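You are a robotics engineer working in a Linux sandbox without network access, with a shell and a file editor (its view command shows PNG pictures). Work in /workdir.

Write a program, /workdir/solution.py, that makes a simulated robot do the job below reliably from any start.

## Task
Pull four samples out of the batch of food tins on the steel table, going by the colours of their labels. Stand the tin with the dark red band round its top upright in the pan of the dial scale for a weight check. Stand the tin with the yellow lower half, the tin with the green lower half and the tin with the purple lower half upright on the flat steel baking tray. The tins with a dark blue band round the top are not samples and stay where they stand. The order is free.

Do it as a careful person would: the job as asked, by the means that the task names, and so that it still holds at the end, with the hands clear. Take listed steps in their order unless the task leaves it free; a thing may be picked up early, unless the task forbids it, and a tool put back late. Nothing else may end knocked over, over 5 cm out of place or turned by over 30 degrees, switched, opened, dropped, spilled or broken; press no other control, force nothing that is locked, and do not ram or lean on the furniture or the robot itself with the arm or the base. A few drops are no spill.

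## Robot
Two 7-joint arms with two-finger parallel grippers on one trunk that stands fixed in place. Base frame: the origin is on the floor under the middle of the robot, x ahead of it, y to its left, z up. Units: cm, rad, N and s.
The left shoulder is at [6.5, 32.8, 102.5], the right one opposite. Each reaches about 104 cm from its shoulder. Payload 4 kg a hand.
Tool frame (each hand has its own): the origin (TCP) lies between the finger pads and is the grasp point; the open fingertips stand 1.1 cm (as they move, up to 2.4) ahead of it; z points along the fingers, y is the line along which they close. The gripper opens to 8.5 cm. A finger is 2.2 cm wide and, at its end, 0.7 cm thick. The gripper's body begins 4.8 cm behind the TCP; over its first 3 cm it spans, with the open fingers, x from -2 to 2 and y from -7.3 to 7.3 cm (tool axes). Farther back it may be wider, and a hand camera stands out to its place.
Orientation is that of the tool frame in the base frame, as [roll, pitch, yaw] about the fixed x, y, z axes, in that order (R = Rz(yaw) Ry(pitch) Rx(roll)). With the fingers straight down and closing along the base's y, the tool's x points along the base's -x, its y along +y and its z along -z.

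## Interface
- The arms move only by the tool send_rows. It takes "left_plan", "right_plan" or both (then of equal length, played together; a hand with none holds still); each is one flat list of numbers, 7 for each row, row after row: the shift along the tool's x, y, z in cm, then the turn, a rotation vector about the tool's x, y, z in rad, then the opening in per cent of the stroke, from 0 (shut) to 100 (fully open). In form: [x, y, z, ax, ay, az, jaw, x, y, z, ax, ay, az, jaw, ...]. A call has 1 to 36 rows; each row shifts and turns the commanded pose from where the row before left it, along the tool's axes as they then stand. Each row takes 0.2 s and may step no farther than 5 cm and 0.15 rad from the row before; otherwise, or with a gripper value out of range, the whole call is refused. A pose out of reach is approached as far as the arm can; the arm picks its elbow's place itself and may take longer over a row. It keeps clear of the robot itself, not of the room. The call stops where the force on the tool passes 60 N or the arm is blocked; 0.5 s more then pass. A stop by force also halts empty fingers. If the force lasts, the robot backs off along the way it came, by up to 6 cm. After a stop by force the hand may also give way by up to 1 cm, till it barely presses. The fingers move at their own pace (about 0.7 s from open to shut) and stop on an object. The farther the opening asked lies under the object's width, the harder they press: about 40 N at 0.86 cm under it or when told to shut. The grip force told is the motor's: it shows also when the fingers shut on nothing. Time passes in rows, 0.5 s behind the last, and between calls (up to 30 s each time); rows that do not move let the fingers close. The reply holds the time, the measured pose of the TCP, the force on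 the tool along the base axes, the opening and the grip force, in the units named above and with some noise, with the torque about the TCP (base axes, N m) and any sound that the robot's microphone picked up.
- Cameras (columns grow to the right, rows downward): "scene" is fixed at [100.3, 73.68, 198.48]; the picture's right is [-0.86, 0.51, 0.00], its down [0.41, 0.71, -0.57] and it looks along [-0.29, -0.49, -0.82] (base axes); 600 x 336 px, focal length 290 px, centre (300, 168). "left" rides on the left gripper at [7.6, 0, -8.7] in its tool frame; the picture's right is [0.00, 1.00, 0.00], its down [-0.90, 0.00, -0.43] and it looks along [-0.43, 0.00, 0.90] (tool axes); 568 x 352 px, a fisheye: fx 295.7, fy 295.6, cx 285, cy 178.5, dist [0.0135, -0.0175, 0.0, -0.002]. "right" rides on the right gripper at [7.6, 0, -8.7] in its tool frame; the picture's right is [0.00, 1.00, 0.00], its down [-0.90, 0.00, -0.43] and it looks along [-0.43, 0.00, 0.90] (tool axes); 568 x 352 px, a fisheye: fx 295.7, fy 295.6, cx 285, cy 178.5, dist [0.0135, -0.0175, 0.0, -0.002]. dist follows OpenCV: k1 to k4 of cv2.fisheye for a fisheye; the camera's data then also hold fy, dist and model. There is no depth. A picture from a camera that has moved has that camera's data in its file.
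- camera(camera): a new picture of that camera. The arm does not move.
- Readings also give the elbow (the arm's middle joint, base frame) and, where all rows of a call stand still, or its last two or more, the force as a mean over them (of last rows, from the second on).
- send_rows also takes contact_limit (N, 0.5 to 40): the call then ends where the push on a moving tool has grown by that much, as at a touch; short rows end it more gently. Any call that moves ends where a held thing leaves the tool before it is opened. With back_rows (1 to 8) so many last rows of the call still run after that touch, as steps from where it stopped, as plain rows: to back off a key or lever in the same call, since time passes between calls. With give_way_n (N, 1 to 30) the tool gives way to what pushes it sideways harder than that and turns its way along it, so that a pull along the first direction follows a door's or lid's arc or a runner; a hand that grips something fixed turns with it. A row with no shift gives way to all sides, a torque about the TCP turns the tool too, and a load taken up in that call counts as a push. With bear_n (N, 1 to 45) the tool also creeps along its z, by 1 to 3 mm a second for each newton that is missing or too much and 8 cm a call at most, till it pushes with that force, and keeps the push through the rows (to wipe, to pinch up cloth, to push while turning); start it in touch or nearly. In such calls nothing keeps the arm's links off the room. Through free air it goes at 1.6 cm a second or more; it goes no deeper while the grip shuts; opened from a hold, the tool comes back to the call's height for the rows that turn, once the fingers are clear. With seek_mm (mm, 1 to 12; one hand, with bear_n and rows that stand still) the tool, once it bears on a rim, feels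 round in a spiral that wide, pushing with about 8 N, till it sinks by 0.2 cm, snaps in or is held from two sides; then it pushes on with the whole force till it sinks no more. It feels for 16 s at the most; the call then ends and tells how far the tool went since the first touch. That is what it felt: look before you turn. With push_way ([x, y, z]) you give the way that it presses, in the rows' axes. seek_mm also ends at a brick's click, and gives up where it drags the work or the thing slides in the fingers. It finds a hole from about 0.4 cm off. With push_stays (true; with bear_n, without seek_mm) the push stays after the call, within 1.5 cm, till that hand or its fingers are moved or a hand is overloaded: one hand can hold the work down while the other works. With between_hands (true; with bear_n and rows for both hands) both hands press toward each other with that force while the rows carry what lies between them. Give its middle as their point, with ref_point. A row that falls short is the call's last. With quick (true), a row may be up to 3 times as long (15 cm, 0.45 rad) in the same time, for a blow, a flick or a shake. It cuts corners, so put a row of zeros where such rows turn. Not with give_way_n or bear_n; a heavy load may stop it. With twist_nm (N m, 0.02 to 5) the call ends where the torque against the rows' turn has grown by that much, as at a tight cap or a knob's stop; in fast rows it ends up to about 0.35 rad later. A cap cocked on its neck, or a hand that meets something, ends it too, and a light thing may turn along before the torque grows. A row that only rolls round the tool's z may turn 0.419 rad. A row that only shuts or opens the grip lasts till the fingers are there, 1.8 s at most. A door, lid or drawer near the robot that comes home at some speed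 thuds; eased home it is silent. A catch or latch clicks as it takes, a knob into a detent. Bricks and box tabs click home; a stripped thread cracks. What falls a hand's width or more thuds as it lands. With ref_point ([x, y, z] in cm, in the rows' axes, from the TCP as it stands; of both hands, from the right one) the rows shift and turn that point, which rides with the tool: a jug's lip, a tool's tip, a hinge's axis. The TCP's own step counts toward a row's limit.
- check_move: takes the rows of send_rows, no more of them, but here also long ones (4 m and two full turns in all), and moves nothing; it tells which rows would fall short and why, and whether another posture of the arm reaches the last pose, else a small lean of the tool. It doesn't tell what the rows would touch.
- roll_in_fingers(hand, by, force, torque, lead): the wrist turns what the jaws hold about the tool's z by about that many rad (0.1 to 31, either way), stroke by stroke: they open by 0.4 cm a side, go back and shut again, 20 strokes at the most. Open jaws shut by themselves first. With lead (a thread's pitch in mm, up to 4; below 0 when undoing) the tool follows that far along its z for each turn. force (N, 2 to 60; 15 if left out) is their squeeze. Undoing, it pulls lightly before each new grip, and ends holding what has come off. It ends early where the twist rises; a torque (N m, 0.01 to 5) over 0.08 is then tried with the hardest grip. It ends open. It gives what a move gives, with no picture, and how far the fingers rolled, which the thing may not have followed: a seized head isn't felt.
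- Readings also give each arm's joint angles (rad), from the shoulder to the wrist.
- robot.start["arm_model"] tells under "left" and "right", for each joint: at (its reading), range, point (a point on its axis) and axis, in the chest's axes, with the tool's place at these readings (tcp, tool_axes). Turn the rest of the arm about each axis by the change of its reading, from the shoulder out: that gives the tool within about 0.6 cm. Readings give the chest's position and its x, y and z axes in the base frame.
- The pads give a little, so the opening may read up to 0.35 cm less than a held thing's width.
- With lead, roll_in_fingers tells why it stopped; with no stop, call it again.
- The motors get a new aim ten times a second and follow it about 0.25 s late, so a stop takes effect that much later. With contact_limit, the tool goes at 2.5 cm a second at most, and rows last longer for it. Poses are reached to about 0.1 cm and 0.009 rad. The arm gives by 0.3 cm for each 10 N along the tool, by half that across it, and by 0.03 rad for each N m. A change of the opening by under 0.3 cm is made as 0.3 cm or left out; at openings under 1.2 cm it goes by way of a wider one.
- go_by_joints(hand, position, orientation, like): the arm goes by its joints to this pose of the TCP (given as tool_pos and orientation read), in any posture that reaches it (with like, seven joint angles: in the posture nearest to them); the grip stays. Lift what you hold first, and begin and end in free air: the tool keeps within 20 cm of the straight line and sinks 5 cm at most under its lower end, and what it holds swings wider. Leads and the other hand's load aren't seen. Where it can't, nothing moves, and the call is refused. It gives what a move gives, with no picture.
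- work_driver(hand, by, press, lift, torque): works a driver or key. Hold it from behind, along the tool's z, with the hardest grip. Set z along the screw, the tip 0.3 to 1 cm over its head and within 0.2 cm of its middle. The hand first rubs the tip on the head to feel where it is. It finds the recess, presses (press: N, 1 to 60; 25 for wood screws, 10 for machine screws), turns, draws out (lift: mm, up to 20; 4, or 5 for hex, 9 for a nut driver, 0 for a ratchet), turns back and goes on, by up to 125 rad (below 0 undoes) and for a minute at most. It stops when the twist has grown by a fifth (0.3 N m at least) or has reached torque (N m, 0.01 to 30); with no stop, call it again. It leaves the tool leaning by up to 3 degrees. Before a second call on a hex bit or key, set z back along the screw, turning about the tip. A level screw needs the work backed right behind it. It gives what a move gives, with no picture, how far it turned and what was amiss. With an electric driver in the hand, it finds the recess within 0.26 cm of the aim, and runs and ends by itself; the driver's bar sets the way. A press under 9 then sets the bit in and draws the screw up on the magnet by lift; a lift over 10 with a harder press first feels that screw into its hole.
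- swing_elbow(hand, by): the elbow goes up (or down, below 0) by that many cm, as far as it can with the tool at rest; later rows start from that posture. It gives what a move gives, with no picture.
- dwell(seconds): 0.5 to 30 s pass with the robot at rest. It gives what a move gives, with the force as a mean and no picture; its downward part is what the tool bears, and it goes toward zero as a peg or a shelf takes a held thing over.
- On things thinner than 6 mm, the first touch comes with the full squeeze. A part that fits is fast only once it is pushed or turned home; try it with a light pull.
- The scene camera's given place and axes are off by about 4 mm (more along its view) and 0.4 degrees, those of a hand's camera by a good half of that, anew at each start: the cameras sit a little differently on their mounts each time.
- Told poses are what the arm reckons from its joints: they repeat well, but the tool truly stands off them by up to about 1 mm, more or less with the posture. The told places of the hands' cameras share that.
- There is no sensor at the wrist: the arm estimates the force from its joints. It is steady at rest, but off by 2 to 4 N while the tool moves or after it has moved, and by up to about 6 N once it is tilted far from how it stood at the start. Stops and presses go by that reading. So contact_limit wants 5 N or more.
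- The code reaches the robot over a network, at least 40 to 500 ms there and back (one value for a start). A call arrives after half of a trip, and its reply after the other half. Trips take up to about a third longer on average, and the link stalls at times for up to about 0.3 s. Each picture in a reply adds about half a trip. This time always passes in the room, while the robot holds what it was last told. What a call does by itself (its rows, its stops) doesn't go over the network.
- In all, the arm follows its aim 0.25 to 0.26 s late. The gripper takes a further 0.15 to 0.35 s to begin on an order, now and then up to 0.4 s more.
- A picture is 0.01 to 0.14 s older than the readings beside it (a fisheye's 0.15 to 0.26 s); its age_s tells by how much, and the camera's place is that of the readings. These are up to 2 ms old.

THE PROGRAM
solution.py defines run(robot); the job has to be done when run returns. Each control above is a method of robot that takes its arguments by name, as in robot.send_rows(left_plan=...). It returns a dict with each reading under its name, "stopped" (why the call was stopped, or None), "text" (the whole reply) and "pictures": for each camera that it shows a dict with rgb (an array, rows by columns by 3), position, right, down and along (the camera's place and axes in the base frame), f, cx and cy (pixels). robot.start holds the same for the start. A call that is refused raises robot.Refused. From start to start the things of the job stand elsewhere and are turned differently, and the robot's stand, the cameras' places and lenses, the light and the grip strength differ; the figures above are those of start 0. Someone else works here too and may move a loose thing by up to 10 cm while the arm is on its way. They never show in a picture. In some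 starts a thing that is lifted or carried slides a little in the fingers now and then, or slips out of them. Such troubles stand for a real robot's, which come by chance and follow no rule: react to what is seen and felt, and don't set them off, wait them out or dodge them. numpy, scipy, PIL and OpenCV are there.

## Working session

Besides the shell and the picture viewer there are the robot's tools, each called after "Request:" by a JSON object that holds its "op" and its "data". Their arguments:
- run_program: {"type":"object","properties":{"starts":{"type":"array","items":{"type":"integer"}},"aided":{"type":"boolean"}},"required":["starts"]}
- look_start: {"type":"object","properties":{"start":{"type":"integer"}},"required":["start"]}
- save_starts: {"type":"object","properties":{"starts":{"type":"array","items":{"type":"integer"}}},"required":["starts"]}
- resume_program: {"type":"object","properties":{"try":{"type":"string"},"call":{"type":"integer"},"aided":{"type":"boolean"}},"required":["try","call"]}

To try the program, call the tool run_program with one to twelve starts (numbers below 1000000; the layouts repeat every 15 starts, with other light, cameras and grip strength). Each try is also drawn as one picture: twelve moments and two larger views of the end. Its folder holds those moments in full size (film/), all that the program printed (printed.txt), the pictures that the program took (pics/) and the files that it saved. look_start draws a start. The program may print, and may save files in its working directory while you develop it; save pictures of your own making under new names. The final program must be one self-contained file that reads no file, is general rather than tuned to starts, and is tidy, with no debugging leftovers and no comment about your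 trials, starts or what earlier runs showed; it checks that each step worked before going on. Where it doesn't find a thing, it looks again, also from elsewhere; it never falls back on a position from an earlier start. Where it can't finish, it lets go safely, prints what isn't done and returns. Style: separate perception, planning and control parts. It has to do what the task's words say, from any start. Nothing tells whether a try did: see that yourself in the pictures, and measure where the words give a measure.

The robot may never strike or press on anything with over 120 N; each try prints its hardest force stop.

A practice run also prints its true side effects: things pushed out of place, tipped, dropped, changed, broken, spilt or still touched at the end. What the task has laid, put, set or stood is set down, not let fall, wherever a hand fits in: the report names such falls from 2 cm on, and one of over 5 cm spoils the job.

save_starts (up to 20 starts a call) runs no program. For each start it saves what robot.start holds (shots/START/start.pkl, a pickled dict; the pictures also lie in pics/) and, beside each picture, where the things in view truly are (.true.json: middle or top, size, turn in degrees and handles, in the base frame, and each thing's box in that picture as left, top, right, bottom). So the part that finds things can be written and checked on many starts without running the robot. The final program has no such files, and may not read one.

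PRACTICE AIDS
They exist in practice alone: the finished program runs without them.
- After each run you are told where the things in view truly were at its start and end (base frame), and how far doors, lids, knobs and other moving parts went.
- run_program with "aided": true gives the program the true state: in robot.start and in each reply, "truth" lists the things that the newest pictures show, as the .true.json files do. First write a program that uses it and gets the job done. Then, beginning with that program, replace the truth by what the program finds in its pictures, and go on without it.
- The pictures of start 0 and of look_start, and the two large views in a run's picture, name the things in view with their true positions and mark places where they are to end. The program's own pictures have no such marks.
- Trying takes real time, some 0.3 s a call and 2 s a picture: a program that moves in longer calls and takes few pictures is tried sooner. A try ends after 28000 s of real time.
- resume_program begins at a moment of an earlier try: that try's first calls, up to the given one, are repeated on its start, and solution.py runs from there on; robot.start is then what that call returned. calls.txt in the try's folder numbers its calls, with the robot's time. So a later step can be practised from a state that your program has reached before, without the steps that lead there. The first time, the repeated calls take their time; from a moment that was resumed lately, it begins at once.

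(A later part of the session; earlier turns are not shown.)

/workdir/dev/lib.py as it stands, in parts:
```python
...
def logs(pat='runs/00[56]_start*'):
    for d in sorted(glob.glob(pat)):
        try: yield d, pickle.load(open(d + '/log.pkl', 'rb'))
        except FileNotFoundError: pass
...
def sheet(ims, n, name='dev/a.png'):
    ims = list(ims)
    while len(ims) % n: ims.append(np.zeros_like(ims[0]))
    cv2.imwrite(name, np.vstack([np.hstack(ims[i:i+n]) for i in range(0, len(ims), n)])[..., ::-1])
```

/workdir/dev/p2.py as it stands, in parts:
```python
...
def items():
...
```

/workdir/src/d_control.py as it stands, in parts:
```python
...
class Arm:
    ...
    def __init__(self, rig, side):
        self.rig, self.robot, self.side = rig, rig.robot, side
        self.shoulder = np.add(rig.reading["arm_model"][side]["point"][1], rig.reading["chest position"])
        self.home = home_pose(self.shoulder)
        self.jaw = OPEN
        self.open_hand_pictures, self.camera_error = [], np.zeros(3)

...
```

```bash
cd /workdir; wc -l src/*.py solution.py; cat runs/007_start8/log.txt; echo; cut -c1-260 runs/007_start0/log.txt | head -150
```

```text
   123 src/a_head.py
   337 src/b_perception.py
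   249 src/c_planning.py
   148 src/d_control.py
   202 src/e_job.py
  1111 solution.py
  2170 total
  #1 send 6.4 l [35.6, 34.4, 128.2] F [1.0, 1.2, 0.5] w 8.51 q [0.5, 0.0, 0.6, 1.1, -0.0, 2.1, -3.1] e [7.7, 32.9, 144.5]  
PRINT Giving up: the left hand didn't get where it was going (out of reach).
PRINT Not done: the yellow tin isn't known to stand in the tray.
PRINT Not done: the green tin isn't known to stand in the tray.
PRINT Not done: the purple tin isn't known to stand in the tray.
PRINT Not done: the red tin isn't known to stand in the pan.
  #1 send 2.8 l [37.4, 32.9, 128.2] F [-0.6, 1.4, 0.0] w 8.53 q [2.2, -0.1, 2.0, 1.0, 0.1, 2.1, 3.1] e [9.6, 35.8, 144.3]  
  #2 go_b 12.3 l [37.5, 32.9, 129.0] F [-0.9, 1.6, -0.3] w 8.53 q [-0.0, -0.3, -0.0, 1.4, -0.0, 1.5, 0.0] e [-5.7, 33.2, 142.9]  
  #3 send 15.1 r [37.4, -32.9, 128.1] F [-0.4, -0.3, -1.5] w 8.53 q [2.2, -0.1, 2.0, 1.0, 0.1, 2.0, 3.1] e [9.6, -35.7, 144.3]  
  #4 go_b 24.6 r [37.5, -32.7, 129.0] F [-0.9, 1.4, -1.1] w 8.53 q [-0.0, -0.3, -0.0, 1.4, -0.0, 1.5, 0.0] e [-5.8, -33.0, 142.9]  
  #5 pic0 scene survey
     find_tray 1 70.0 [87.5, 41.7] 47 0.67
     find_pan 1 55.0 [82.8, -12.7] 0.38
   scene 0 pan [82.8, -12.7] tray ([87.5, 41.7], 47) 
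  #7 send 29.5 r [45.4, -2.7, 121.1] F [-1.5, 1.6, -0.4] w 8.53 q [0.2, -0.1, -0.3, 1.8, -0.2, 0.5, 0.2] e [0.1, -35.0, 144.1]  
  #8 pic1 right survey
     find_tray 2 12.0 [87.5, 41.7] 47 0.68
     find_pan 2 12.0 [83.2, -12.7] 0.29
   scene 1 pan [83.2, -12.7] tray ([87.5, 41.7], 47) ???[40.3, -2.3, 90.0]/0.61/0.0 ???[49.3, -11.0, 90.0]/0.45/0.0 yel[60.8, 18.5, 90.0]/0.42/1.2 ???[44.0, 8.2, 90.0]/0.42/0.2 red[70.8, 10.2, 90.0]/0.39/2.4 ???[58.0, -5.0, 90.0]/0.37/0.7
  #10 send 33.2 r [60.5, -18.6, 142.6] F [-2.4, 2.9, -1.8] w 8.53 q [0.1, 0.1, -0.2, 0.9, 0.1, 1.2, -0.0] e [11.6, -32.9, 144.2]  
  #11 pic2 right survey
     find_tray 3 12.0 [87.5, 41.7] 48 0.69
     find_pan 3 12.0 [83.6, -11.1] 0.40
   scene 2 pan [83.6, -11.1] tray ([87.5, 41.7], 48) ???[40.3, -2.3, 90.0]/0.61/0.0 ???[49.3, -11.0, 90.0]/0.47/0.0 ???[58.8, -20.8, 90.0]/0.45/0.0 ???[44.0, 8.2, 90.0]/0.42/0.2 yel[60.5, 18.5, 90.0]/0.40/1.1 ???[58.0, -5.3, 90.0]/0.36/0.7 red[70.8, 10.2, 90.0
  #13 send 36.9 r [37.5, -32.8, 129.0] F [-1.4, 1.1, -0.2] w 8.53 q [-0.0, -0.3, -0.0, 1.4, -0.0, 1.5, 0.0] e [-5.9, -33.1, 142.8]  
  #14 go_b 37.7 r [37.5, -32.8, 129.0] F [-1.4, 1.1, -0.3] w 8.53 q [-0.0, -0.3, -0.0, 1.4, -0.0, 1.5, 0.0] e [-5.9, -33.1, 142.8]  
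  #16 send 39.9 l [43.2, 21.4, 121.1] F [1.5, 2.1, -0.8] w 8.53 q [0.1, -0.4, -0.1, 2.0, -0.2, 0.6, 0.2] e [-10.9, 35.5, 140.9]  
  #17 pic3 left survey
     find_tray 4 12.0 [87.0, 42.2] 47 0.64
     find_pan 4 12.0 [83.6, -11.1] 0.40
   scene 3 pan [83.6, -11.1] tray ([87.0, 42.2], 47) gre[43.8, 8.5, 90.0]/0.46/1.2 blu[40.3, -2.3, 90.0]/0.45/0.9 yel[60.3, 18.7, 90.0]/0.40/2.4 blu[58.8, -20.8, 90.0]/0.39/3.0 red[70.8, 10.5, 90.0]/0.38/4.8 blu[49.3, -11.0, 90.0]/0.37/2.8 pur[58.0, -5.3, 90.0
  #19 send 43.2 l [44.5, 6.5, 127.5] F [0.9, 1.1, -0.6] w 8.53 q [0.2, 0.0, -0.4, 1.3, -0.0, 1.3, 0.0] e [6.2, 33.6, 144.6]  
  #20 pic4 left survey
     find_tray 5 12.0 [87.0, 41.7] 47 0.65
     find_pan 5 12.0 [83.6, -11.1] 0.40
   scene 4 pan [83.6, -11.1] tray ([87.0, 41.7], 47) gre[44.0, 8.5, 90.0]/0.47/1.2 blu[40.0, -2.3, 90.0]/0.43/1.0 ???[21.5, -17.3, 90.0]/0.40/0.0 yel[60.3, 18.7, 90.0]/0.40/2.6 red[70.5, 10.7, 90.0]/0.38/6.0 blu[49.3, -10.8, 90.0]/0.37/2.7 blu[58.5, -20.0, 90.
  #22 send 47.7 l [68.4, 39.8, 124.1] F [0.7, 0.1, -1.4] w 8.53 q [-0.1, 0.3, -0.0, 1.2, 0.0, 0.9, 0.0] e [16.5, 34.9, 143.2]  
  #23 pic5 left survey
     find_tray 6 12.0 [87.0, 42.2] 47 0.65
     find_pan 6 12.0 [83.6, -11.1] 0.40
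   scene 5 pan [83.6, -11.1] tray ([87.0, 42.2], 47) gre[44.0, 8.5, 90.0]/0.47/1.2 blu[40.0, -2.3, 90.0]/0.43/1.0 ???[21.5, -17.3, 90.0]/0.40/0.0 yel[60.3, 18.7, 90.0]/0.40/2.6 blu[49.3, -10.8, 90.0]/0.37/2.7 blu[58.5, -20.0, 90.0]/0.37/4.8 red[70.5, 10.7, 90.
  #25 send 53.6 l [16.2, 0.4, 124.6] F [0.3, 0.9, 0.7] w 8.53 q [0.2, -0.5, -0.4, 1.8, -0.7, 1.3, 0.7] e [-14.9, 37.6, 138.7]  
  #26 pic6 left survey
     find_tray 7 12.0 [87.0, 42.2] 47 0.65
     find_pan 7 12.0 [83.6, -11.1] 0.40
   scene 6 pan [83.6, -11.1] tray ([87.0, 42.2], 47) gre[43.8, 8.5, 90.0]/0.45/2.2 blu[40.0, -2.3, 90.0]/0.44/2.5 yel[60.3, 18.7, 90.0]/0.39/4.2 blu[49.3, -10.8, 90.0]/0.37/4.6 red[70.5, 10.7, 90.0]/0.35/9.0 blu[58.5, -20.0, 90.0]/0.34/7.0 pur[57.8, -5.3, 90.0
  #28 send 60.3 l [59.2, 19.0, 105.8] F [-0.4, 1.0, -0.7] w 8.53 q [-0.0, 0.2, -0.3, 1.9, 0.2, 0.4, -0.2] e [13.8, 33.9, 143.8]  
TRANSFER yellow left (False,) cost 1.1 tilt 40 [60.3, 18.7, 98.3] [[60.3, 18.7, 105.1], [60.3, 18.7, 105.1], [60.3, 18.7, 105.1], [88.0, 35.2, 105.1], [88.0, 35.2, 98.7]]
  #29 pic7 left check_tin
   fit_lid [60.3, 18.7, 90.0] [0.5  0.05] 0.60
  #30 send 62.1 l [60.8, 18.8, 104.3] F [-0.3, 1.3, -0.2] w 8.53 q [0.0, 0.2, -0.3, 1.9, 0.3, 0.4, -0.2] e [15.8, 33.4, 143.4]  
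  #31 send 65.2 l [60.7, 18.8, 98.2] F [1.0, 0.0, 0.8] w 8.53 q [0.1, 0.3, -0.2, 2.0, 0.3, 0.2, -0.3] e [19.1, 32.1, 142.4]  
  #32 send 67.1 l [60.7, 18.8, 98.3] F [1.3, -0.2, 0.2] w 7.31 q [0.1, 0.3, -0.2, 2.0, 0.3, 0.2, -0.3] e [19.1, 32.2, 142.5]  
  #33 send 73.0 l [88.1, 35.1, 105.0] F [-0.5, 1.5, -5.4] w 7.31 q [-0.1, 0.8, -0.2, 0.8, 0.2, 0.8, -0.1] e [37.0, 36.9, 130.7]  
  #34 pic8 scene check_goal
  #35 pic9 left check_goal
     find_tray 2 12.0 [87.0, 41.7] 48 0.56
  #36 send 79.2 l [88.0, 35.1, 98.7] F [-1.3, 0.5, -2.4] w 7.31 q [-0.1, 0.9, -0.2, 1.0, 0.2, 0.6, -0.1] e [37.7, 37.0, 129.8] stopped in row 26 (left hand): the force on the tool changed by as much as  
  #37 send 80.3 l [88.0, 35.1, 98.7] F [-0.8, 0.2, -1.1] w 8.53 q [-0.1, 0.9, -0.2, 1.0, 0.2, 0.6, -0.1] e [37.7, 37.0, 129.8]  
  #38 send 82.5 l [87.9, 35.2, 106.2] F [-0.2, 0.8, -1.0] w 8.53 q [-0.1, 0.8, -0.2, 0.8, 0.2, 0.8, -0.1] e [36.7, 36.8, 131.0]  
  #39 pic10 scene survey
  #41 send 87.1 l [44.1, 6.9, 127.2] F [1.2, 1.2, 0.1] w 8.53 q [0.0, 0.0, -0.6, 1.3, 0.0, 1.3, 0.0] e [5.7, 33.6, 144.6]  
  #42 pic11 left survey
     find_tray 2 12.0 [87.0, 41.7] 47 0.60
     find_pan 2 12.0 [82.8, -12.7] 0.38
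   scene 1 pan [82.8, -12.7] tray ([87.0, 41.7], 47) gre[43.8, 8.4, 90.0]/0.51/1.0 red[70.5, 10.4, 90.0]/0.41/1.8 ???[21.5, -17.1, 90.0]/0.40/0.0 pur[57.5, -4.9, 90.0]/0.39/1.2 blu[40.0, -2.4, 90.0]/0.39/1.0 blu[58.3, -19.9, 90.0]/0.35/2.6 blu[49.3, -10.6, 90.
  #44 send 91.5 l [68.4, 39.8, 124.0] F [-0.8, 0.0, -0.5] w 8.53 q [-0.3, 0.3, -0.2, 1.2, 0.1, 1.0, -0.1] e [16.6, 36.6, 143.1]  
  #45 pic12 left survey
     find_tray 3 12.0 [87.5, 41.7] 47 0.56
     find_pan 3 12.0 [82.8, -12.7] 0.38
   scene 2 pan [82.8, -12.7] tray ([87.5, 41.7], 47) gre[43.8, 8.4, 90.0]/0.51/1.0 yel[88.3, 34.9, 90.0]/0.44/3.7 ???[21.5, -17.1, 90.0]/0.40/0.0 blu[40.0, -2.4, 90.0]/0.39/1.0 pur[57.5, -4.9, 90.0]/0.39/1.2 blu[58.3, -19.9, 90.0]/0.35/2.6 blu[49.3, -10.6, 90.
  #47 send 95.6 l [37.5, 32.8, 128.8] F [-0.8, 0.9, 0.2] w 8.53 q [-0.4, -0.3, -0.2, 1.4, -0.1, 1.5, 0.1] e [-5.7, 29.1, 142.7]  
  #48 go_b 97.1 l [37.5, 32.8, 128.9] F [-0.4, 0.6, 0.1] w 8.53 q [-0.1, -0.3, -0.0, 1.4, -0.0, 1.5, 0.0] e [-5.9, 32.8, 142.8]  
  #49 check right hand would fall short: row 2, 3 (row 2: the arm would meet the robot's body; short by 1.5 cm and 0.017 rad; no clear posture reaches the last pose from here; it does with the tool turned by [0.2
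  #50 check right hand would fall short: row 2, 3 (row 2: the arm would meet the robot's body; short by 1.5 cm and 0.017 rad; no clear posture reaches the last pose from here; it does with the tool turned by [0.2
  #51 check right hand would fall short: row 2, 3 (row 2: the arm would meet the robot's body; short by 1.5 cm and 0.017 rad; no clear posture reaches the last pose from here; it does with the tool turned by [0.2
  #53 send 102.6 r [14.8, -15.5, 121.5] F [0.7, -0.1, -1.3] w 8.53 q [1.0, -0.3, -0.4, 1.6, 0.3, 1.8, -1.6] e [0.0, -43.2, 142.9]  
  #54 pic13 right survey
     find_tray 4 12.0 [87.5, 41.7] 47 0.56
     find_pan 4 12.0 [82.8, -12.7] 0.38
   scene 3 pan [82.8, -12.7] tray ([87.5, 41.7], 47) gre[43.8, 8.4, 90.0]/0.49/2.1 blu[39.8, -2.1, 90.0]/0.46/3.2 yel[88.3, 34.9, 90.0]/0.44/3.7 pur[57.5, -4.9, 90.0]/0.39/1.2 blu[58.3, -19.9, 90.0]/0.35/2.6 blu[49.3, -10.6, 90.0]/0.35/1.0 red[69.8, 10.4, 90.0
  #56 send 109.5 r [66.6, 9.0, 105.6] F [-2.0, 3.3, -1.8] w 8.53 q [1.1, 0.6, 0.6, 1.6, 1.1, 0.1, -1.5] e [17.0, -11.9, 137.2]  
TRANSFER red right (False,) cost 1.5 tilt 60 [69.8, 10.4, 98.3] [[69.8, 10.4, 105.1], [69.8, 10.4, 105.1], [69.8, 10.4, 130.3], [82.8, -12.7, 130.3], [82.8, -12.7, 121.1]]
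  #57 pic14 right check_tin
   fit_lid [69.8, 10.4, 90.0] [1.2  0.35] 0.55
  #58 send 111.5 r [71.0, 10.8, 104.3] F [-0.9, 3.5, 0.5] w 8.53 q [1.0, 0.7, 0.4, 1.5, 1.1, 0.1, -1.4] e [21.4, -11.0, 134.9]  
  #59 send 114.4 r [71.1, 10.6, 98.4] F [-1.6, 3.6, -0.9] w 8.53 q [1.2, 0.9, 0.8, 1.5, 0.9, -0.1, -1.6] e [19.1, -3.7, 129.7]  
  #60 send 116.1 r [71.0, 10.6, 98.4] F [-1.8, 4.2, -1.8] w 7.31 q [1.2, 0.9, 0.8, 1.5, 0.9, -0.1, -1.6] e [19.1, -3.7, 129.7]  
  #61 send 124.1 r [82.0, -10.7, 130.2] F [-1.4, 2.9, -6.1] w 7.31 q [0.1, 0.6, -0.4, 0.8, 0.4, 0.8, -0.2] e [28.7, -30.7, 137.9]  
  #62 send 125.5 r [83.1, -12.6, 130.1] F [-2.6, 4.3, -7.2] w 7.31 q [0.1, 0.6, -0.4, 0.7, 0.4, 0.8, -0.2] e [29.3, -31.4, 137.5]  
  #63 pic15 scene check_goal
  #64 pic16 right check_goal
     find_pan 2 12.0 [82.8, -12.7] 0.47
  #65 send 133.1 r [82.8, -12.7, 121.1] F [-2.1, 2.6, -2.3] w 7.31 q [0.1, 0.6, -0.3, 1.1, 0.4, 0.5, -0.3] e [27.9, -31.6, 138.4] stopped in row 34 (right hand): the force on the tool changed by as much as 
  #66 send 134.3 r [82.8, -12.6, 121.0] F [-1.4, 2.1, -0.7] w 8.53 q [0.1, 0.6, -0.3, 1.1, 0.4, 0.5, -0.3] e [27.9, -31.6, 138.4]  
  #67 send 136.4 r [82.9, -12.7, 128.6] F [-1.3, 3.3, -1.9] w 8.53 q [0.1, 0.6, -0.4, 0.8, 0.4, 0.7, -0.2] e [28.7, -31.5, 137.9]  
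  #68 pic17 scene survey
  #70 send 139.9 r [43.1, -11.5, 127.6] F [-0.2, 1.1, -0.5] w 8.53 q [-0.1, -0.1, -0.5, 1.4, -0.1, 1.3, 0.1] e [1.7, -33.2, 144.3]  
  #71 pic18 right survey
     find_tray 2 12.0 [87.5, 41.7] 47 0.58
     find_pan 2 12.0 [83.2, -12.3] 0.40
   scene 1 pan [83.2, -12.3] tray ([87.5, 41.7], 47) blu[49.5, -11.5, 90.0]/0.56/1.0 gre[43.8, 8.2, 90.0]/0.50/1.4 pur[58.0, -5.3, 90.0]/0.44/1.6 blu[40.3, -2.3, 90.0]/0.43/1.0 blu[58.3, -20.0, 90.0]/0.43/1.0
  #73 send 143.3 r [37.5, -32.7, 129.0] F [-0.4, 1.8, -2.4] w 8.53 q [-0.3, -0.3, -0.2, 1.4, -0.1, 1.5, 0.1] e [-5.5, -29.5, 142.8]  
  #74 go_b 144.8 r [37.5, -32.8, 129.0] F [-1.5, 2.2, -1.2] w 8.53 q [-0.1, -0.3, -0.0, 1.4, -0.0, 1.5, 0.0] e [-5.8, -32.8, 142.9]  
  #76 send 148.0 l [68.9, 39.7, 124.0] F [-0.4, 1.9, -0.5] w 8.53 q [-0.1, 0.3, 0.0, 1.2, -0.0, 1.0, 0.0] e [17.1, 34.6, 143.0]  
  #77 pic19 left survey
     find_tray 3 12.0 [87.5, 42.2] 47 0.54
     find_pan 3 12.0 [83.2, -12.3] 0.40
   scene 2 pan [83.2, -12.3] tray ([87.5, 42.2], 47) blu[49.5, -11.5, 90.0]/0.56/1.0 gre[43.8, 8.2, 90.0]/0.50/1.4 yel[88.5, 35.0, 90.0]/0.48/2.2 pur[58.0, -5.3, 90.0]/0.43/1.6 blu[40.3, -2.3, 90.0]/0.43/1.0 blu[58.3, -20.0, 90.0]/0.43/1.0
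  #79 send 152.0 l [37.6, 32.8, 128.9] F [0.3, 1.0, -0.6] w 8.53 q [-0.1, -0.3, -0.0, 1.4, -0.0, 1.5, 0.0] e [-6.0, 32.9, 142.8]  
  #80 go_b 152.9 l [37.5, 32.8, 129.0] F [-0.2, 1.4, -0.5] w 8.53 q [-0.1, -0.3, -0.0, 1.4, -0.0, 1.5, 0.0] e [-5.9, 32.9, 142.9]  
  #82 send 156.1 r [60.5, -18.4, 142.6] F [-0.8, 2.8, -1.6] w 8.53 q [0.1, 0.1, -0.2, 0.9, 0.1, 1.2, -0.0] e [11.8, -33.0, 144.2]  
  #83 pic20 right survey
     find_tray 4 12.0 [87.5, 42.2] 47 0.57
     find_pan 4 12.0 [83.6, -11.1] 0.42
   scene 3 pan [83.6, -11.1] tray ([87.5, 42.2], 47) blu[49.5, -11.5, 90.0]/0.56/1.0 gre[43.8, 8.2, 90.0]/0.50/1.4 yel[88.3, 35.0, 90.0]/0.47/2.9 blu[40.3, -2.3, 90.0]/0.43/1.0 blu[58.5, -20.8, 90.0]/0.40/1.5 pur[58.0, -5.3, 90.0]/0.38/1.6 red[82.4, -12.6, 112
  #85 send 160.7 r [37.5, -32.9, 129.0] F [-1.3, 1.4, -0.3] w 8.53 q [-0.1, -0.3, -0.0, 1.4, -0.0, 1.5, 0.0] e [-5.8, -32.7, 142.9]  
  #86 go_b 161.5 r [37.5, -32.8, 129.0] F [-0.4, 0.4, -0.7] w 8.53 q [-0.1, -0.3, -0.0, 1.4, -0.0, 1.5, 0.0] e [-5.8, -32.8, 142.9]  
  #88 send 164.8 l [43.4, 9.1, 105.6] F [1.4, 1.3, -0.2] w 8.53 q [0.3, 0.0, 0.1, 2.0, -0.6, 0.8, 1.2] e [8.1, 32.9, 144.5]  
TRANSFER green left (False,) cost 2.2 tilt 35 [43.8, 8.2, 98.3] [[43.8, 8.2, 105.1], [43.8, 8.2, 105.1], [43.8, 8.2, 105.1], [84.5, 47.1, 105.1], [84.5, 47.1, 98.7]]
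  #89 pic21 left check_tin
   fit_lid [43.8, 8.2, 90.0] [0.1 0.4] 0.60
  #90 send 166.5 l [43.9, 8.7, 104.3] F [0.7, 0.3, 0.6] w 8.53 q [0.3, 0.1, 0.0, 2.0, -0.7, 0.8, 1.3] e [9.3, 32.5, 144.4]  
  #91 send 169.7 l [43.9, 8.7, 98.2] F [2.0, 0.8, 1.1] w 8.53 q [0.3, 0.2, 0.0, 2.1, -0.9, 0.6, 1.5] e [13.1, 31.5, 143.9]  
  #92 send 171.6 l [43.9, 8.7, 98.3] F [2.1, 1.0, 1.0] w 7.42 q [0.3, 0.2, 0.0, 2.1, -0.9, 0.6, 1.5] e [13.1, 31.5, 143.9]  
  #93 send 179.5 l [84.6, 47.0, 105.1] F [0.1, 0.7, -4.6] w 7.34 q [0.0, 0.8, 0.6, 0.8, -0.6, 1.0, 0.2] e [37.7, 32.8, 130.1]  
  #94 send 180.2 l [84.6, 47.0, 105.1] F [-0.1, 0.9, -4.7] w 7.34 q [0.0, 0.8, 0.6, 0.8, -0.6, 1.0, 0.2] e [37.7, 32.8, 130.2]  
  #95 pic22 scene check_goal
  #96 pic23 left check_goal
     find_tray 2 12.0 [87.5, 41.7] 48 0.40
  #97 send 186.3 l [84.6, 47.0, 98.8] F [-0.5, 1.5, -3.1] w 7.34 q [0.0, 0.9, 0.5, 1.0, -0.6, 0.8, 0.3] e [38.4, 32.4, 129.4] stopped in row 25 (left hand): the force on the tool changed by as much as  
  #98 send 187.5 l [84.7, 47.0, 98.8] F [-0.4, 1.4, -1.3] w 8.5 q [0.0, 0.9, 0.5, 1.0, -0.6, 0.8, 0.3] e [38.4, 32.4, 129.4]  
  #99 send 189.7 l [84.5, 47.1, 106.2] F [0.2, 0.5, -1.5] w 8.5 q [0.0, 0.8, 0.6, 0.8, -0.5, 1.0, 0.2] e [37.6, 33.1, 130.3]  
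  #100 pic24 scene survey
  #102 send 194.6 l [39.4, 2.9, 127.6] F [0.0, 0.8, -0.3] w 8.5 q [0.8, -0.0, 0.1, 1.3, 0.0, 1.3, 0.0] e [5.2, 34.8, 144.5]  
  #103 pic25 left survey
     find_tray 2 12.0 [87.0, 41.7] 47 0.58
     find_pan 2 12.0 [82.8, -12.7] 0.43
   scene 1 pan [82.8, -12.7] tray ([87.0, 41.7], 47) blu[40.2, -2.5, 90.0]/0.49/1.0 blu[49.2, -10.8, 90.0]/0.42/1.0 blu[58.2, -20.0, 90.0]/0.41/2.6 ???[19.4, -18.8, 90.0]/0.40/0.0 pur[57.7, -5.3, 90.0]/0.38/1.5
  #105 send 199.3 l [68.6, 39.5, 123.9] F [-0.1, 1.1, -1.8] w 8.5 q [0.3, 0.3, 0.6, 1.2, -0.3, 1.0, 0.2] e [17.7, 29.9, 142.8]  
  #106 pic26 left survey
     find_tray 3 12.0 [87.5, 41.7] 47 0.52
     find_pan 3 12.0 [82.8, -12.7] 0.43
   scene 2 pan [82.8, -12.7] tray ([87.5, 41.7], 47) blu[40.2, -2.5, 90.0]/0.49/1.0 gre[84.9, 47.2, 90.0]/0.48/3.0 yel[88.4, 35.0, 90.0]/0.43/3.8 blu[49.2, -10.8, 90.0]/0.42/1.0 blu[58.2, -20.0, 90.0]/0.41/2.6 ???[19.4, -18.8, 90.0]/0.40/0.0 pur[57.7, -5.3, 90
  #108 send 203.3 l [37.5, 32.8, 129.0] F [0.7, 1.1, -0.2] w 8.5 q [0.6, -0.3, 0.3, 1.4, 0.2, 1.5, -0.2] e [-4.7, 40.5, 142.5]  
  #109 go_b 205.7 l [37.5, 32.9, 128.9] F [-0.3, 0.2, -0.2] w 8.5 q [-0.0, -0.3, -0.0, 1.4, -0.0, 1.5, 0.0] e [-5.9, 33.2, 142.8]  
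  #111 send 208.7 r [60.1, -18.7, 142.5] F [-1.6, 3.4, -1.6] w 8.53 q [0.1, 0.1, -0.2, 0.9, 0.1, 1.2, -0.0] e [11.3, -33.1, 144.2]  
  #112 pic27 right survey
     find_tray 4 12.0 [87.5, 42.2] 47 0.53
     find_pan 4 12.0 [83.6, -11.1] 0.42
   scene 3 pan [83.6, -11.1] tray ([87.5, 42.2], 47) blu[40.2, -2.5, 90.0]/0.49/1.0 gre[84.9, 47.2, 90.0]/0.48/3.9 blu[49.2, -11.5, 90.0]/0.43/1.0 yel[88.4, 35.0, 90.0]/0.42/4.3 ???[19.4, -18.8, 90.0]/0.40/0.0 blu[58.7, -20.8, 90.0]/0.37/2.8 pur[57.7, -5.3, 90
  #114 send 213.7 r [12.7, -17.1, 121.4] F [1.3, 1.1, -0.9] w 8.53 q [0.1, -0.6, -0.6, 1.6, -0.0, 1.8, -0.9] e [-17.9, -35.9, 137.0]  
  #115 pic28 right survey
     find_tray 5 12.0 [87.5, 42.2] 47 0.53
     find_pan 5 12.0 [83.6, -11.1] 0.42
   scene 4 pan [83.6, -11.1] tray ([87.5, 42.2], 47) blu[40.2, -2.5, 90.0]/0.50/3.1 gre[84.9, 47.2, 90.0]/0.48/3.9 blu[49.2, -11.5, 90.0]/0.43/1.0 yel[88.4, 35.0, 90.0]/0.42/4.3 blu[58.7, -20.8, 90.0]/0.37/2.8 pur[57.7, -5.3, 90.0]/0.34/1.5 ???[95.4, -25.0, 90
```

View /workdir/runs/007_start0/film.png

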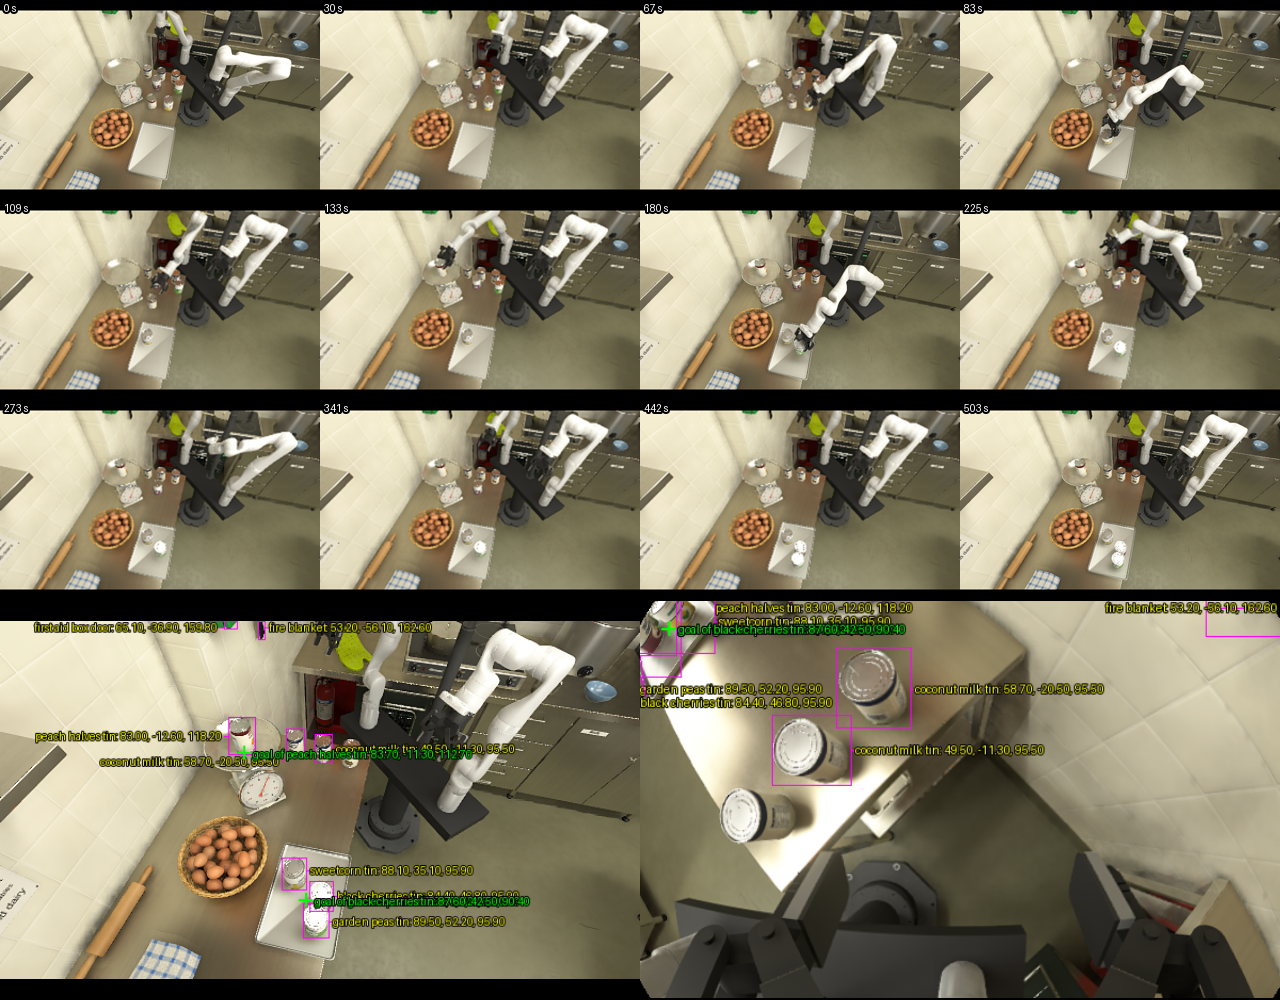

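```bash
cd /workdir; grep -v "find_" runs/007_start0/log.txt | sed 's/, 90.0\]/]/g; s/F \[[^]]*\] w//' | cut -c1-330 | sed -n '/#114 /,$p' | grep -v "pic[0-9]* .* survey" | grep -v "go_b" | head -90
```

```text
  #114 send 213.7 r [12.7, -17.1, 121.4]  8.53 q [0.1, -0.6, -0.6, 1.6, -0.0, 1.8, -0.9] e [-17.9, -35.9, 137.0]  
   scene 4 pan [83.6, -11.1] tray ([87.5, 42.2], 47) blu[40.2, -2.5]/0.50/3.1 gre[84.9, 47.2]/0.48/3.9 blu[49.2, -11.5]/0.43/1.0 yel[88.4, 35.0]/0.42/4.3 blu[58.7, -20.8]/0.37/2.8 pur[57.7, -5.3]/0.34/1.5 ???[95.4, -25.0]/0.27/0.0 red[82.4, -12.8, 112.8]/0.37/3.0
  #117 send 217.7 r [37.4, -32.7, 129.0]  8.53 q [0.3, -0.3, 0.2, 1.4, 0.1, 1.5, -0.1] e [-5.5, -37.2, 142.7]  
  #120 send 223.9 l [62.8, -17.6, 122.3]  8.5 q [0.7, 0.6, -0.6, 1.0, 1.3, 1.0, -1.3] e [25.1, 18.1, 136.9]  
   scene 5 pan [83.2, -11.5] tray ([87.5, 41.7], 47) blu[40.2, -2.5]/0.50/3.1 gre[84.9, 47.2]/0.48/3.9 blu[49.2, -11.5]/0.43/1.0 yel[88.4, 35.0]/0.42/5.4 blu[58.7, -20.8]/0.36/2.8 pur[57.7, -5.3]/0.34/1.5 red[82.2, -12.7, 112.8]/0.34/6.5
  #123 send 227.8 l [57.4, -5.3, 105.7]  8.5 q [0.5, 0.7, -0.7, 1.0, 0.9, 1.4, -1.3] e [30.3, 20.8, 134.6]  
TRANSFER purple left (False,) cost 1.9 tilt 25 [57.7, -5.3, 98.3] [[57.7, -5.3, 105.1], [57.7, -5.3, 105.1], [57.7, -5.3, 105.1], [76.4, 37.8, 105.1], [76.4, 37.8, 98.7]]
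  #124 pic30 left check_tin
   fit_lid [57.7, -5.3] [0.25 0.2 ] 0.50
  #125 send 229.6 l [57.9, -5.0, 104.3]  8.5 q [0.5, 0.7, -0.7, 1.1, 0.9, 1.4, -1.3] e [30.8, 21.1, 134.4]  
  #126 send 232.8 l [57.9, -5.1, 98.2]  8.5 q [0.5, 0.8, -0.7, 1.2, 0.9, 1.2, -1.4] e [31.8, 20.8, 133.4]  
  #127 send 234.6 l [57.9, -5.1, 98.3]  7.34 q [0.5, 0.8, -0.7, 1.2, 0.9, 1.2, -1.4] e [31.7, 20.8, 133.5]  
  #128 send 238.4 l [62.4, 5.6, 105.1]  3.17 q [0.2, 0.6, -0.7, 1.2, 0.8, 1.2, -1.1] e [30.4, 28.7, 136.5] stopped in row 17 (left hand): the held thing left the tool; the commanded  
PRINT Looking again: the left hand didn't get where it was going (stopped in row 17 (left hand): the held thing left the tool; the commanded pose is now the measured one).
  #129 send 240.5 l [62.4, 5.6, 105.1]  8.5 q [0.2, 0.6, -0.7, 1.2, 0.8, 1.2, -1.1] e [30.3, 28.7, 136.5]  
  #130 send 242.1 l [62.4, 5.6, 106.0]  8.5 q [0.2, 0.6, -0.7, 1.2, 0.8, 1.3, -1.1] e [30.1, 28.7, 136.7]  
  #133 send 245.2 l [40.0, -2.1, 127.6]  8.5 q [-0.2, 0.2, -1.3, 1.2, 0.3, 1.3, -0.2] e [14.0, 35.8, 143.7]  
   scene 1 pan [82.8, -12.7] tray ([87.0, 41.7], 47) blu[40.2, -2.4]/0.57/1.0 blu[49.2, -11.6]/0.45/1.0 pur[59.9, 0.1]/0.40/0.8 blu[58.2, -19.9]/0.37/1.7 ???[19.7, -20.6]/0.37/0.0 ???[64.9, 29.6]/0.28/0.0
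  #136 send 249.9 l [68.5, 39.8, 123.9]  8.5 q [-0.7, 0.4, -1.0, 1.2, 0.5, 1.0, -0.3] e [17.3, 43.5, 141.6]  
   scene 2 pan [82.8, -12.7] tray ([87.0, 42.2], 47) blu[40.2, -2.4]/0.57/1.0 yel[87.9, 35.4]/0.46/3.7 blu[49.2, -11.6]/0.45/1.0 blu[58.2, -19.9]/0.37/1.7 ???[19.7, -20.6]/0.37/0.0 pur[59.9, 0.1]/0.36/0.8
  #139 send 254.0 l [37.4, 32.9, 129.0]  8.5 q [-1.1, -0.4, -0.5, 1.4, -0.5, 1.6, 0.5] e [-1.5, 18.8, 141.4]  
  #142 send 260.5 r [60.1, -18.6, 142.5]  8.53 q [0.1, 0.1, -0.2, 0.9, 0.1, 1.2, -0.0] e [11.2, -33.1, 144.2]  
   scene 3 pan [83.6, -11.1] tray ([87.5, 42.2], 47) blu[40.2, -2.4]/0.57/1.0 blu[49.4, -11.6]/0.46/1.0 yel[87.9, 35.4]/0.45/4.3 ???[19.7, -20.6]/0.37/0.0 pur[59.9, 0.1]/0.36/0.8 blu[58.7, -20.6]/0.36/2.5 ???[95.7, -24.9]/0.27/0.0 red[82.6, -12.8, 112.8]/0.37/3.1
  #145 send 264.7 r [33.3, -18.9, 124.8]  8.53 q [0.1, -0.5, -0.1, 1.8, -0.2, 1.1, 0.3] e [-14.5, -36.1, 139.1]  
   scene 4 pan [83.6, -11.1] tray ([87.5, 42.2], 47) blu[40.2, -2.4]/0.55/1.0 yel[87.9, 35.4]/0.45/4.3 blu[49.4, -11.6]/0.44/1.1 blu[58.7, -20.6]/0.38/4.3 pur[59.9, 0.1]/0.35/2.5 ???[19.7, -20.6]/0.27/0.0 ???[95.9, -24.6]/0.27/0.0 red[82.6, -12.8, 112.8]/0.37/3.1
  #148 send 268.1 r [37.6, -32.7, 129.0]  8.53 q [-0.1, -0.3, -0.1, 1.4, -0.0, 1.5, 0.0] e [-5.9, -32.5, 142.9]  
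  #151 send 273.2 l [22.2, 2.8, 121.2]  8.5 q [0.8, -0.3, 0.3, 2.0, -0.8, 1.2, 1.4] e [-2.6, 42.1, 142.6]  
   scene 5 pan [83.6, -11.1] tray ([87.5, 42.2], 47) blu[40.2, -2.4]/0.52/1.0 yel[87.9, 35.4]/0.45/4.3 blu[49.2, -11.4]/0.43/3.9 blu[58.2, -20.1]/0.37/6.6 pur[59.9, 0.1]/0.33/3.3 ???[95.9, -24.6]/0.27/0.0 red[82.6, -12.8, 112.8]/0.37/3.1
  #154 send 278.5 l [37.5, 32.8, 129.0]  8.5 q [-0.0, -0.3, -0.0, 1.4, -0.0, 1.5, 0.0] e [-5.7, 33.0, 142.9]  
  #157 send 282.0 r [32.1, -14.7, 121.1]  8.53 q [-0.7, -0.7, -1.2, 1.7, 0.2, 1.3, -1.1] e [-15.1, -16.1, 134.8]  
   scene 6 pan [83.6, -11.1] tray ([87.5, 42.2], 47) blu[40.2, -2.4]/0.52/1.0 yel[87.9, 35.4]/0.45/4.3 blu[49.2, -11.4]/0.44/4.9 blu[58.2, -20.1]/0.39/9.5 pur[59.7, 0.1]/0.33/4.5 red[82.6, -12.8, 112.8]/0.37/3.1
  #160 send 285.9 r [37.6, -32.8, 128.9]  8.53 q [0.0, -0.3, 0.0, 1.4, -0.0, 1.5, 0.0] e [-5.7, -33.5, 142.9]  
  #163 send 290.3 l [52.0, 26.2, 121.1]  8.5 q [0.1, 0.2, 0.6, 1.5, -1.0, 1.6, 1.8] e [15.7, 33.1, 143.4]  
   scene 7 pan [83.6, -11.1] tray ([87.0, 42.2], 47) blu[40.2, -2.4]/0.48/3.3 yel[87.9, 35.4]/0.43/6.3 blu[49.2, -11.4]/0.42/7.7 blu[58.2, -20.1]/0.38/12.4 pur[60.2, 0.6]/0.30/6.9 red[82.6, -12.8, 112.8]/0.37/3.1
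  #166 send 295.2 l [37.4, 32.8, 129.0]  8.5 q [-0.0, -0.3, -0.0, 1.4, -0.0, 1.5, 0.0] e [-6.1, 33.3, 142.8]  
  #169 send 299.7 r [30.9, -20.2, 129.4]  8.53 q [0.3, -0.2, 0.2, 1.3, -0.4, 1.9, 1.1] e [0.4, -35.5, 144.1]  
   scene 8 pan [83.6, -11.1] tray ([87.0, 42.2], 47) blu[40.2, -2.4]/0.48/3.3 blu[49.2, -11.4]/0.43/7.8 yel[87.9, 35.4]/0.43/6.3 blu[58.2, -20.1]/0.39/13.6 pur[59.7, 0.1]/0.31/6.9 red[82.6, -12.8, 112.8]/0.37/3.1
  #172 send 304.9 r [37.5, -32.8, 128.9]  8.53 q [-0.0, -0.3, -0.0, 1.4, -0.0, 1.5, 0.0] e [-5.7, -33.1, 142.9]  
  #175 send 310.1 l [41.6, -18.9, 121.1]  8.5 q [1.0, 0.7, -0.9, 1.0, 1.4, 1.7, -1.5] e [21.4, 12.8, 136.0]  
   scene 9 pan [83.6, -11.1] tray ([87.0, 42.2], 47) blu[40.2, -2.4]/0.48/3.3 blu[49.2, -11.4]/0.45/7.8 yel[87.9, 35.4]/0.41/7.5 blu[58.2, -20.1]/0.40/14.1 pur[59.7, 0.1]/0.32/8.1 red[82.6, -12.8, 112.8]/0.37/3.1
  #178 send 316.1 l [37.6, 32.9, 129.2]  8.5 q [-0.1, -0.3, -0.0, 1.4, -0.0, 1.5, 0.0] e [-5.7, 32.8, 142.9]  
  #181 send 320.1 r [24.1, -2.9, 121.0]  8.53 q [-0.0, -0.7, -0.7, 1.9, -0.2, 0.9, -0.3] e [-21.8, -33.4, 134.1]  
   scene 10 pan [83.6, -11.1] tray ([87.0, 42.2], 47) blu[40.2, -2.4]/0.48/4.4 blu[49.2, -11.4]/0.44/10.3 yel[87.9, 35.4]/0.41/7.5 blu[58.2, -20.1]/0.40/17.5 pur[59.7, 0.1]/0.31/10.1 red[82.6, -12.8, 112.8]/0.37/3.1
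  #184 send 325.2 r [37.5, -32.9, 128.9]  8.53 q [-0.0, -0.3, -0.0, 1.4, -0.0, 1.5, 0.0] e [-5.7, -33.2, 142.9]  
  #187 send 329.8 l [37.2, -2.9, 121.2]  8.5 q [0.5, -0.1, 0.1, 1.8, -0.9, 1.0, 1.3] e [4.5, 34.5, 144.5]  
   scene 11 pan [83.6, -11.1] tray ([87.0, 42.2], 47) blu[40.2, -2.4]/0.47/4.4 blu[49.2, -10.9]/0.43/10.5 yel[87.9, 35.4]/0.41/7.5 blu[58.2, -20.1]/0.40/20.2 pur[59.7, 0.1]/0.31/10.1 red[82.6, -12.8, 112.8]/0.37/3.1
  #190 send 335.4 l [37.5, 32.9, 128.9]  8.5 q [-0.0, -0.3, -0.0, 1.4, -0.0, 1.5, 0.0] e [-5.9, 33.0, 142.8]  
  #193 send 338.8 r [45.6, -14.0, 121.1]  8.53 q [0.2, -0.3, -0.2, 2.0, -0.2, 0.6, 0.2] e [-5.9, -35.7, 142.7]  
   scene 12 pan [83.6, -11.1] tray ([87.5, 42.2], 47) blu[40.2, -2.4]/0.47/4.4 blu[49.2, -11.4]/0.45/11.1 yel[87.9, 35.4]/0.41/8.8 blu[58.2, -20.1]/0.41/20.5 pur[60.4, 0.4]/0.32/12.7 red[82.6, -12.8, 112.8]/0.37/3.1
  #196 send 343.2 r [37.6, -32.8, 129.0]  8.53 q [-0.1, -0.3, -0.0, 1.4, -0.0, 1.5, 0.0] e [-5.8, -32.9, 142.9]  
  #199 send 347.2 l [22.3, 4.3, 127.4]  8.5 q [0.1, -0.4, -0.7, 1.5, -0.1, 1.4, -0.2] e [-10.8, 34.7, 141.0]  
   scene 13 pan [83.6, -11.1] tray ([87.0, 42.2], 47) blu[40.2, -2.4]/0.47/4.4 blu[49.2, -11.4]/0.45/12.8 blu[58.2, -20.1]/0.41/20.5 yel[87.9, 35.4]/0.40/10.4 pur[60.4, 0.4]/0.32/14.2 red[82.6, -12.8, 112.8]/0.37/3.1
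  #202 send 353.0 l [59.4, 1.1, 105.7]  8.5 q [0.1, 0.4, -0.6, 1.6, 0.6, 0.5, -0.4] e [22.2, 32.2, 141.3]  
TRANSFER purple left (False,) cost 1.8 tilt 40 [60.4, 0.4, 98.3] [[60.4, 0.4, 105.1], [76.7, 38.9, 105.1], [76.7, 38.9, 105.1], [84.0, 47.1, 105.1], [84.0, 47.1, 98.7]]
  #203 pic45 left check_tin
   fit_lid [60.4, 0.4] [-0.25  0.  ] 0.57
  #204 send 354.8 l [60.2, 0.4, 104.3]  8.5 q [0.1, 0.4, -0.6, 1.6, 0.6, 0.5, -0.5] e [23.1, 31.2, 140.9]  
  #205 send 358.0 l [60.0, 0.4, 98.3]  8.5 q [0.2, 0.5, -0.4, 1.8, 0.7, 0.3, -0.6] e [24.8, 29.0, 139.9]  
  #206 send 359.9 l [60.1, 0.5, 98.4]  7.31 q [0.2, 0.5, -0.4, 1.8, 0.7, 0.3, -0.6] e [24.7, 29.0, 140.0]  
  #207 send 367.4 l [83.9, 47.1, 104.9]  7.31 q [-0.5, 0.8, -0.7, 0.9, 0.4, 0.8, 0.1] e [32.7, 49.0, 130.8]  
  #208 pic46 scene check_goal
  #209 pic47 left check_goal
  #210 send 371.3 l [84.0, 47.0, 102.0]  7.31 q [-0.5, 0.9, -0.7, 1.0, 0.5, 0.7, 0.1] e [33.0, 49.9, 130.0] stopped in row 14 (left hand): the force on the tool changed by as much as  
  #211 send 372.7 l [83.9, 47.0, 101.9]  7.31 q [-0.5, 0.9, -0.7, 1.0, 0.5, 0.7, 0.1] e [32.9, 49.9, 130.1] stopped in row 5 (left hand): the force on the tool changed by as much as w 
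  #212 send 373.9 l [84.0, 47.1, 102.0]  8.53 q [-0.5, 0.9, -0.7, 1.0, 0.4, 0.7, 0.1] e [32.9, 50.2, 129.9]  
  #213 send 375.9 l [84.0, 47.1, 106.2]  8.53 q [-0.5, 0.9, -0.7, 0.9, 0.4, 0.9, 0.1] e [32.9, 49.2, 130.5]  
  #216 send 380.8 l [41.0, -0.8, 127.3]  8.53 q [-0.2, 0.2, -1.2, 1.2, 0.2, 1.3, -0.2] e [11.7, 35.0, 144.1]  
   scene 1 pan [82.8, -12.7] tray ([87.0, 41.7], 47) blu[40.0, -2.4]/0.54/1.0 blu[49.3, -11.6]/0.42/1.0 ???[20.0, -20.1]/0.37/0.0 blu[57.8, -19.9]/0.36/1.0
  #219 send 385.5 l [68.4, 39.6, 124.1]  8.53 q [-0.6, 0.3, -0.7, 1.2, 0.4, 1.0, -0.2] e [16.5, 40.8, 142.5]  
   scene 2 pan [82.8, -12.7] tray ([87.5, 42.2], 46) blu[40.0, -2.4]/0.54/1.0 yel[87.8, 35.1]/0.45/3.6 blu[49.3, -11.6]/0.42/1.0 ???[20.0, -20.1]/0.37/0.0 blu[57.8, -19.9]/0.36/1.0
  #222 send 389.3 l [37.6, 32.8, 129.2]  8.53 q [-0.9, -0.3, -0.4, 1.4, -0.4, 1.6, 0.4] e [-3.1, 22.2, 142.1]  
  #225 send 395.2 r [60.1, -18.6, 142.4]  8.53 q [0.1, 0.1, -0.2, 0.9, 0.1, 1.2, -0.0] e [11.3, -33.0, 144.2]  
   scene 3 pan [83.2, -11.5] tray ([87.5, 42.2], 47) blu[40.0, -2.4]/0.54/1.0 yel[87.8, 35.1]/0.44/4.1 blu[49.3, -11.6]/0.43/1.0 ???[20.0, -20.1]/0.37/0.0 blu[58.8, -20.6]/0.34/2.3 ???[95.3, -24.9]/0.27/0.0 red[83.0, -12.5, 112.8]/0.36/3.1
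  #228 send 399.3 r [32.5, -19.7, 124.8]  8.53 q [0.1, -0.5, -0.1, 1.8, -0.2, 1.1, 0.2] e [-15.5, -36.3, 138.5]  
   scene 4 pan [83.2, -11.5] tray ([87.5, 42.2], 47) blu[40.3, -2.4]/0.55/1.0 yel[87.8, 35.1]/0.44/4.1 blu[49.0, -11.4]/0.44/1.2 blu[58.5, -20.6]/0.36/3.9 ???[95.3, -24.9]/0.27/0.0 red[83.0, -12.5, 112.8]/0.36/3.1
  #231 send 402.4 r [37.5, -32.8, 129.0]  8.53 q [-0.1, -0.3, -0.1, 1.4, -0.0, 1.5, 0.0] e [-5.7, -32.6, 142.9]  
  #234 send 408.1 l [62.7, -17.4, 122.2]  8.53 q [0.7, 0.6, -0.6, 1.1, 1.4, 1.0, -1.3] e [25.3, 18.4, 136.9]  
   scene 5 pan [83.2, -11.5] tray ([87.5, 42.2], 47) blu[40.3, -2.4]/0.55/1.0 yel[87.8, 35.1]/0.44/5.1 blu[49.0, -11.4]/0.44/1.2 blu[58.3, -20.4]/0.35/4.0 red[82.2, -12.7, 112.8]/0.35/6.8
  #237 send 413.5 l [37.5, 32.8, 129.0]  8.53 q [-0.1, -0.3, -0.0, 1.4, -0.0, 1.5, 0.0] e [-6.0, 32.5, 142.8]  
  #240 send 418.9 r [37.6, -9.8, 121.1]  8.53 q [-1.3, -0.6, -1.9, 1.2, 0.3, 1.7, -1.5] e [-0.9, -9.2, 136.5]  
   scene 6 pan [83.2, -11.5] tray ([87.5, 42.2], 47) blu[40.3, -2.4]/0.55/1.0 blu[49.0, -11.4]/0.45/1.4 yel[87.8, 35.1]/0.44/5.1 blu[58.3, -20.1]/0.36/6.9 ???[1.8, -25.1]/0.31/0.0 red[82.2, -12.7, 112.8]/0.35/7.3
  #243 send 423.3 r [37.5, -32.8, 129.0]  8.53 q [-1.2, 0.6, -2.5, 1.4, 0.9, 1.9, -0.9] e [12.2, -55.7, 137.4]  
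  #246 send 435.8 l [18.3, -8.4, 121.1]  8.53 q [0.8, 0.2, 0.1, 1.5, -0.9, 1.6, 1.8] e [11.3, 28.8, 144.0]  
   scene 7 pan [83.2, -11.5] tray ([87.5, 42.2], 47) blu[40.3, -2.4]/0.55/1.0 blu[49.0, -11.4]/0.45/1.4 yel[87.8, 35.1]/0.44/5.1 blu[58.3, -20.1]/0.36/6.9 red[82.2, -12.7, 112.8]/0.35/7.3
  #249 send 442.4 l [37.6, 32.9, 128.9]  8.53 q [-0.0, -0.3, -0.0, 1.4, -0.0, 1.5, 0.0] e [-5.6, 33.1, 142.9]  
  #252 send 446.8 r [29.7, -21.8, 129.4]  8.53 q [0.3, -0.2, 0.2, 1.3, -0.3, 1.9, 1.1] e [-1.2, -36.0, 143.8]  
   scene 8 pan [83.2, -11.5] tray ([87.5, 42.2], 47) blu[40.3, -2.4]/0.56/1.0 blu[49.0, -11.4]/0.46/1.5 yel[87.8, 35.1]/0.44/5.1 blu[58.3, -20.1]/0.38/8.4 red[82.2, -12.7, 112.8]/0.35/7.3
  #255 send 451.9 r [37.5, -32.7, 128.9]  8.53 q [-0.1, -0.3, -0.0, 1.4, -0.0, 1.5, 0.0] e [-5.7, -32.9, 142.9]  
  #258 send 457.1 l [40.9, -19.7, 120.9]  8.53 q [1.0, 0.7, -0.9, 1.0, 1.4, 1.7, -1.5] e [21.3, 12.3, 135.8]  
   scene 9 pan [83.2, -11.5] tray ([87.5, 41.7], 47) blu[40.3, -2.4]/0.56/1.0 blu[49.0, -11.4]/0.46/1.5 yel[87.8, 35.1]/0.43/6.3 blu[58.3, -20.4]/0.38/9.0 red[82.2, -12.7, 112.8]/0.35/7.3
```

```bash
cd /workdir; cat > dev/show.py <<'E'
import sys; sys.path.insert(0,'dev')
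from lib import *
d=sorted(glob.glob('runs/'+sys.argv[1]))[-1]; L=pickle.load(open(d+'/log.pkl','rb')); ims=[]
for i in map(int,sys.argv[2:]):
    e=L[i]
    for h,c in e['pictures'].items():
        im=cv2.resize(c['rgb'],(568,352)); cv2.putText(im,'%d %s %s'%(i,e['tag'],h),(5,20),0,.6,(255,0,0),2); ims.append(im)
sheet(ims,3 if len(ims)>4 else 2)
E
grep -n "pic" runs/007_start0/log.txt | sed -n '25,52p' | awk '{printf "%s %s %s %s; ", $2,$3,$4,$5}'; python dev/show.py 007_start0 26 32 33 47 50 2 20 14 16
```

```text
#100 pic24 scene survey; #103 pic25 left survey; #106 pic26 left survey; #112 pic27 right survey; #115 pic28 right survey; #121 pic29 left survey; #124 pic30 left check_tin; #131 pic31 scene survey; #134 pic32 left survey; #137 pic33 left survey; #143 pic34 right survey; #146 pic35 right survey; #152 pic36 left survey; #158 pic37 right survey; #164 pic38 left survey; #170 pic39 right survey; #176 pic40 left survey; #182 pic41 right survey; #188 pic42 left survey; #194 pic43 right survey; #200 pic44 left survey; #203 pic45 left check_tin; #208 pic46 scene check_goal; #209 pic47 left check_goal; #214 pic48 scene survey; #217 pic49 left survey; #220 pic50 left survey; #226 pic51 right survey; 
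```

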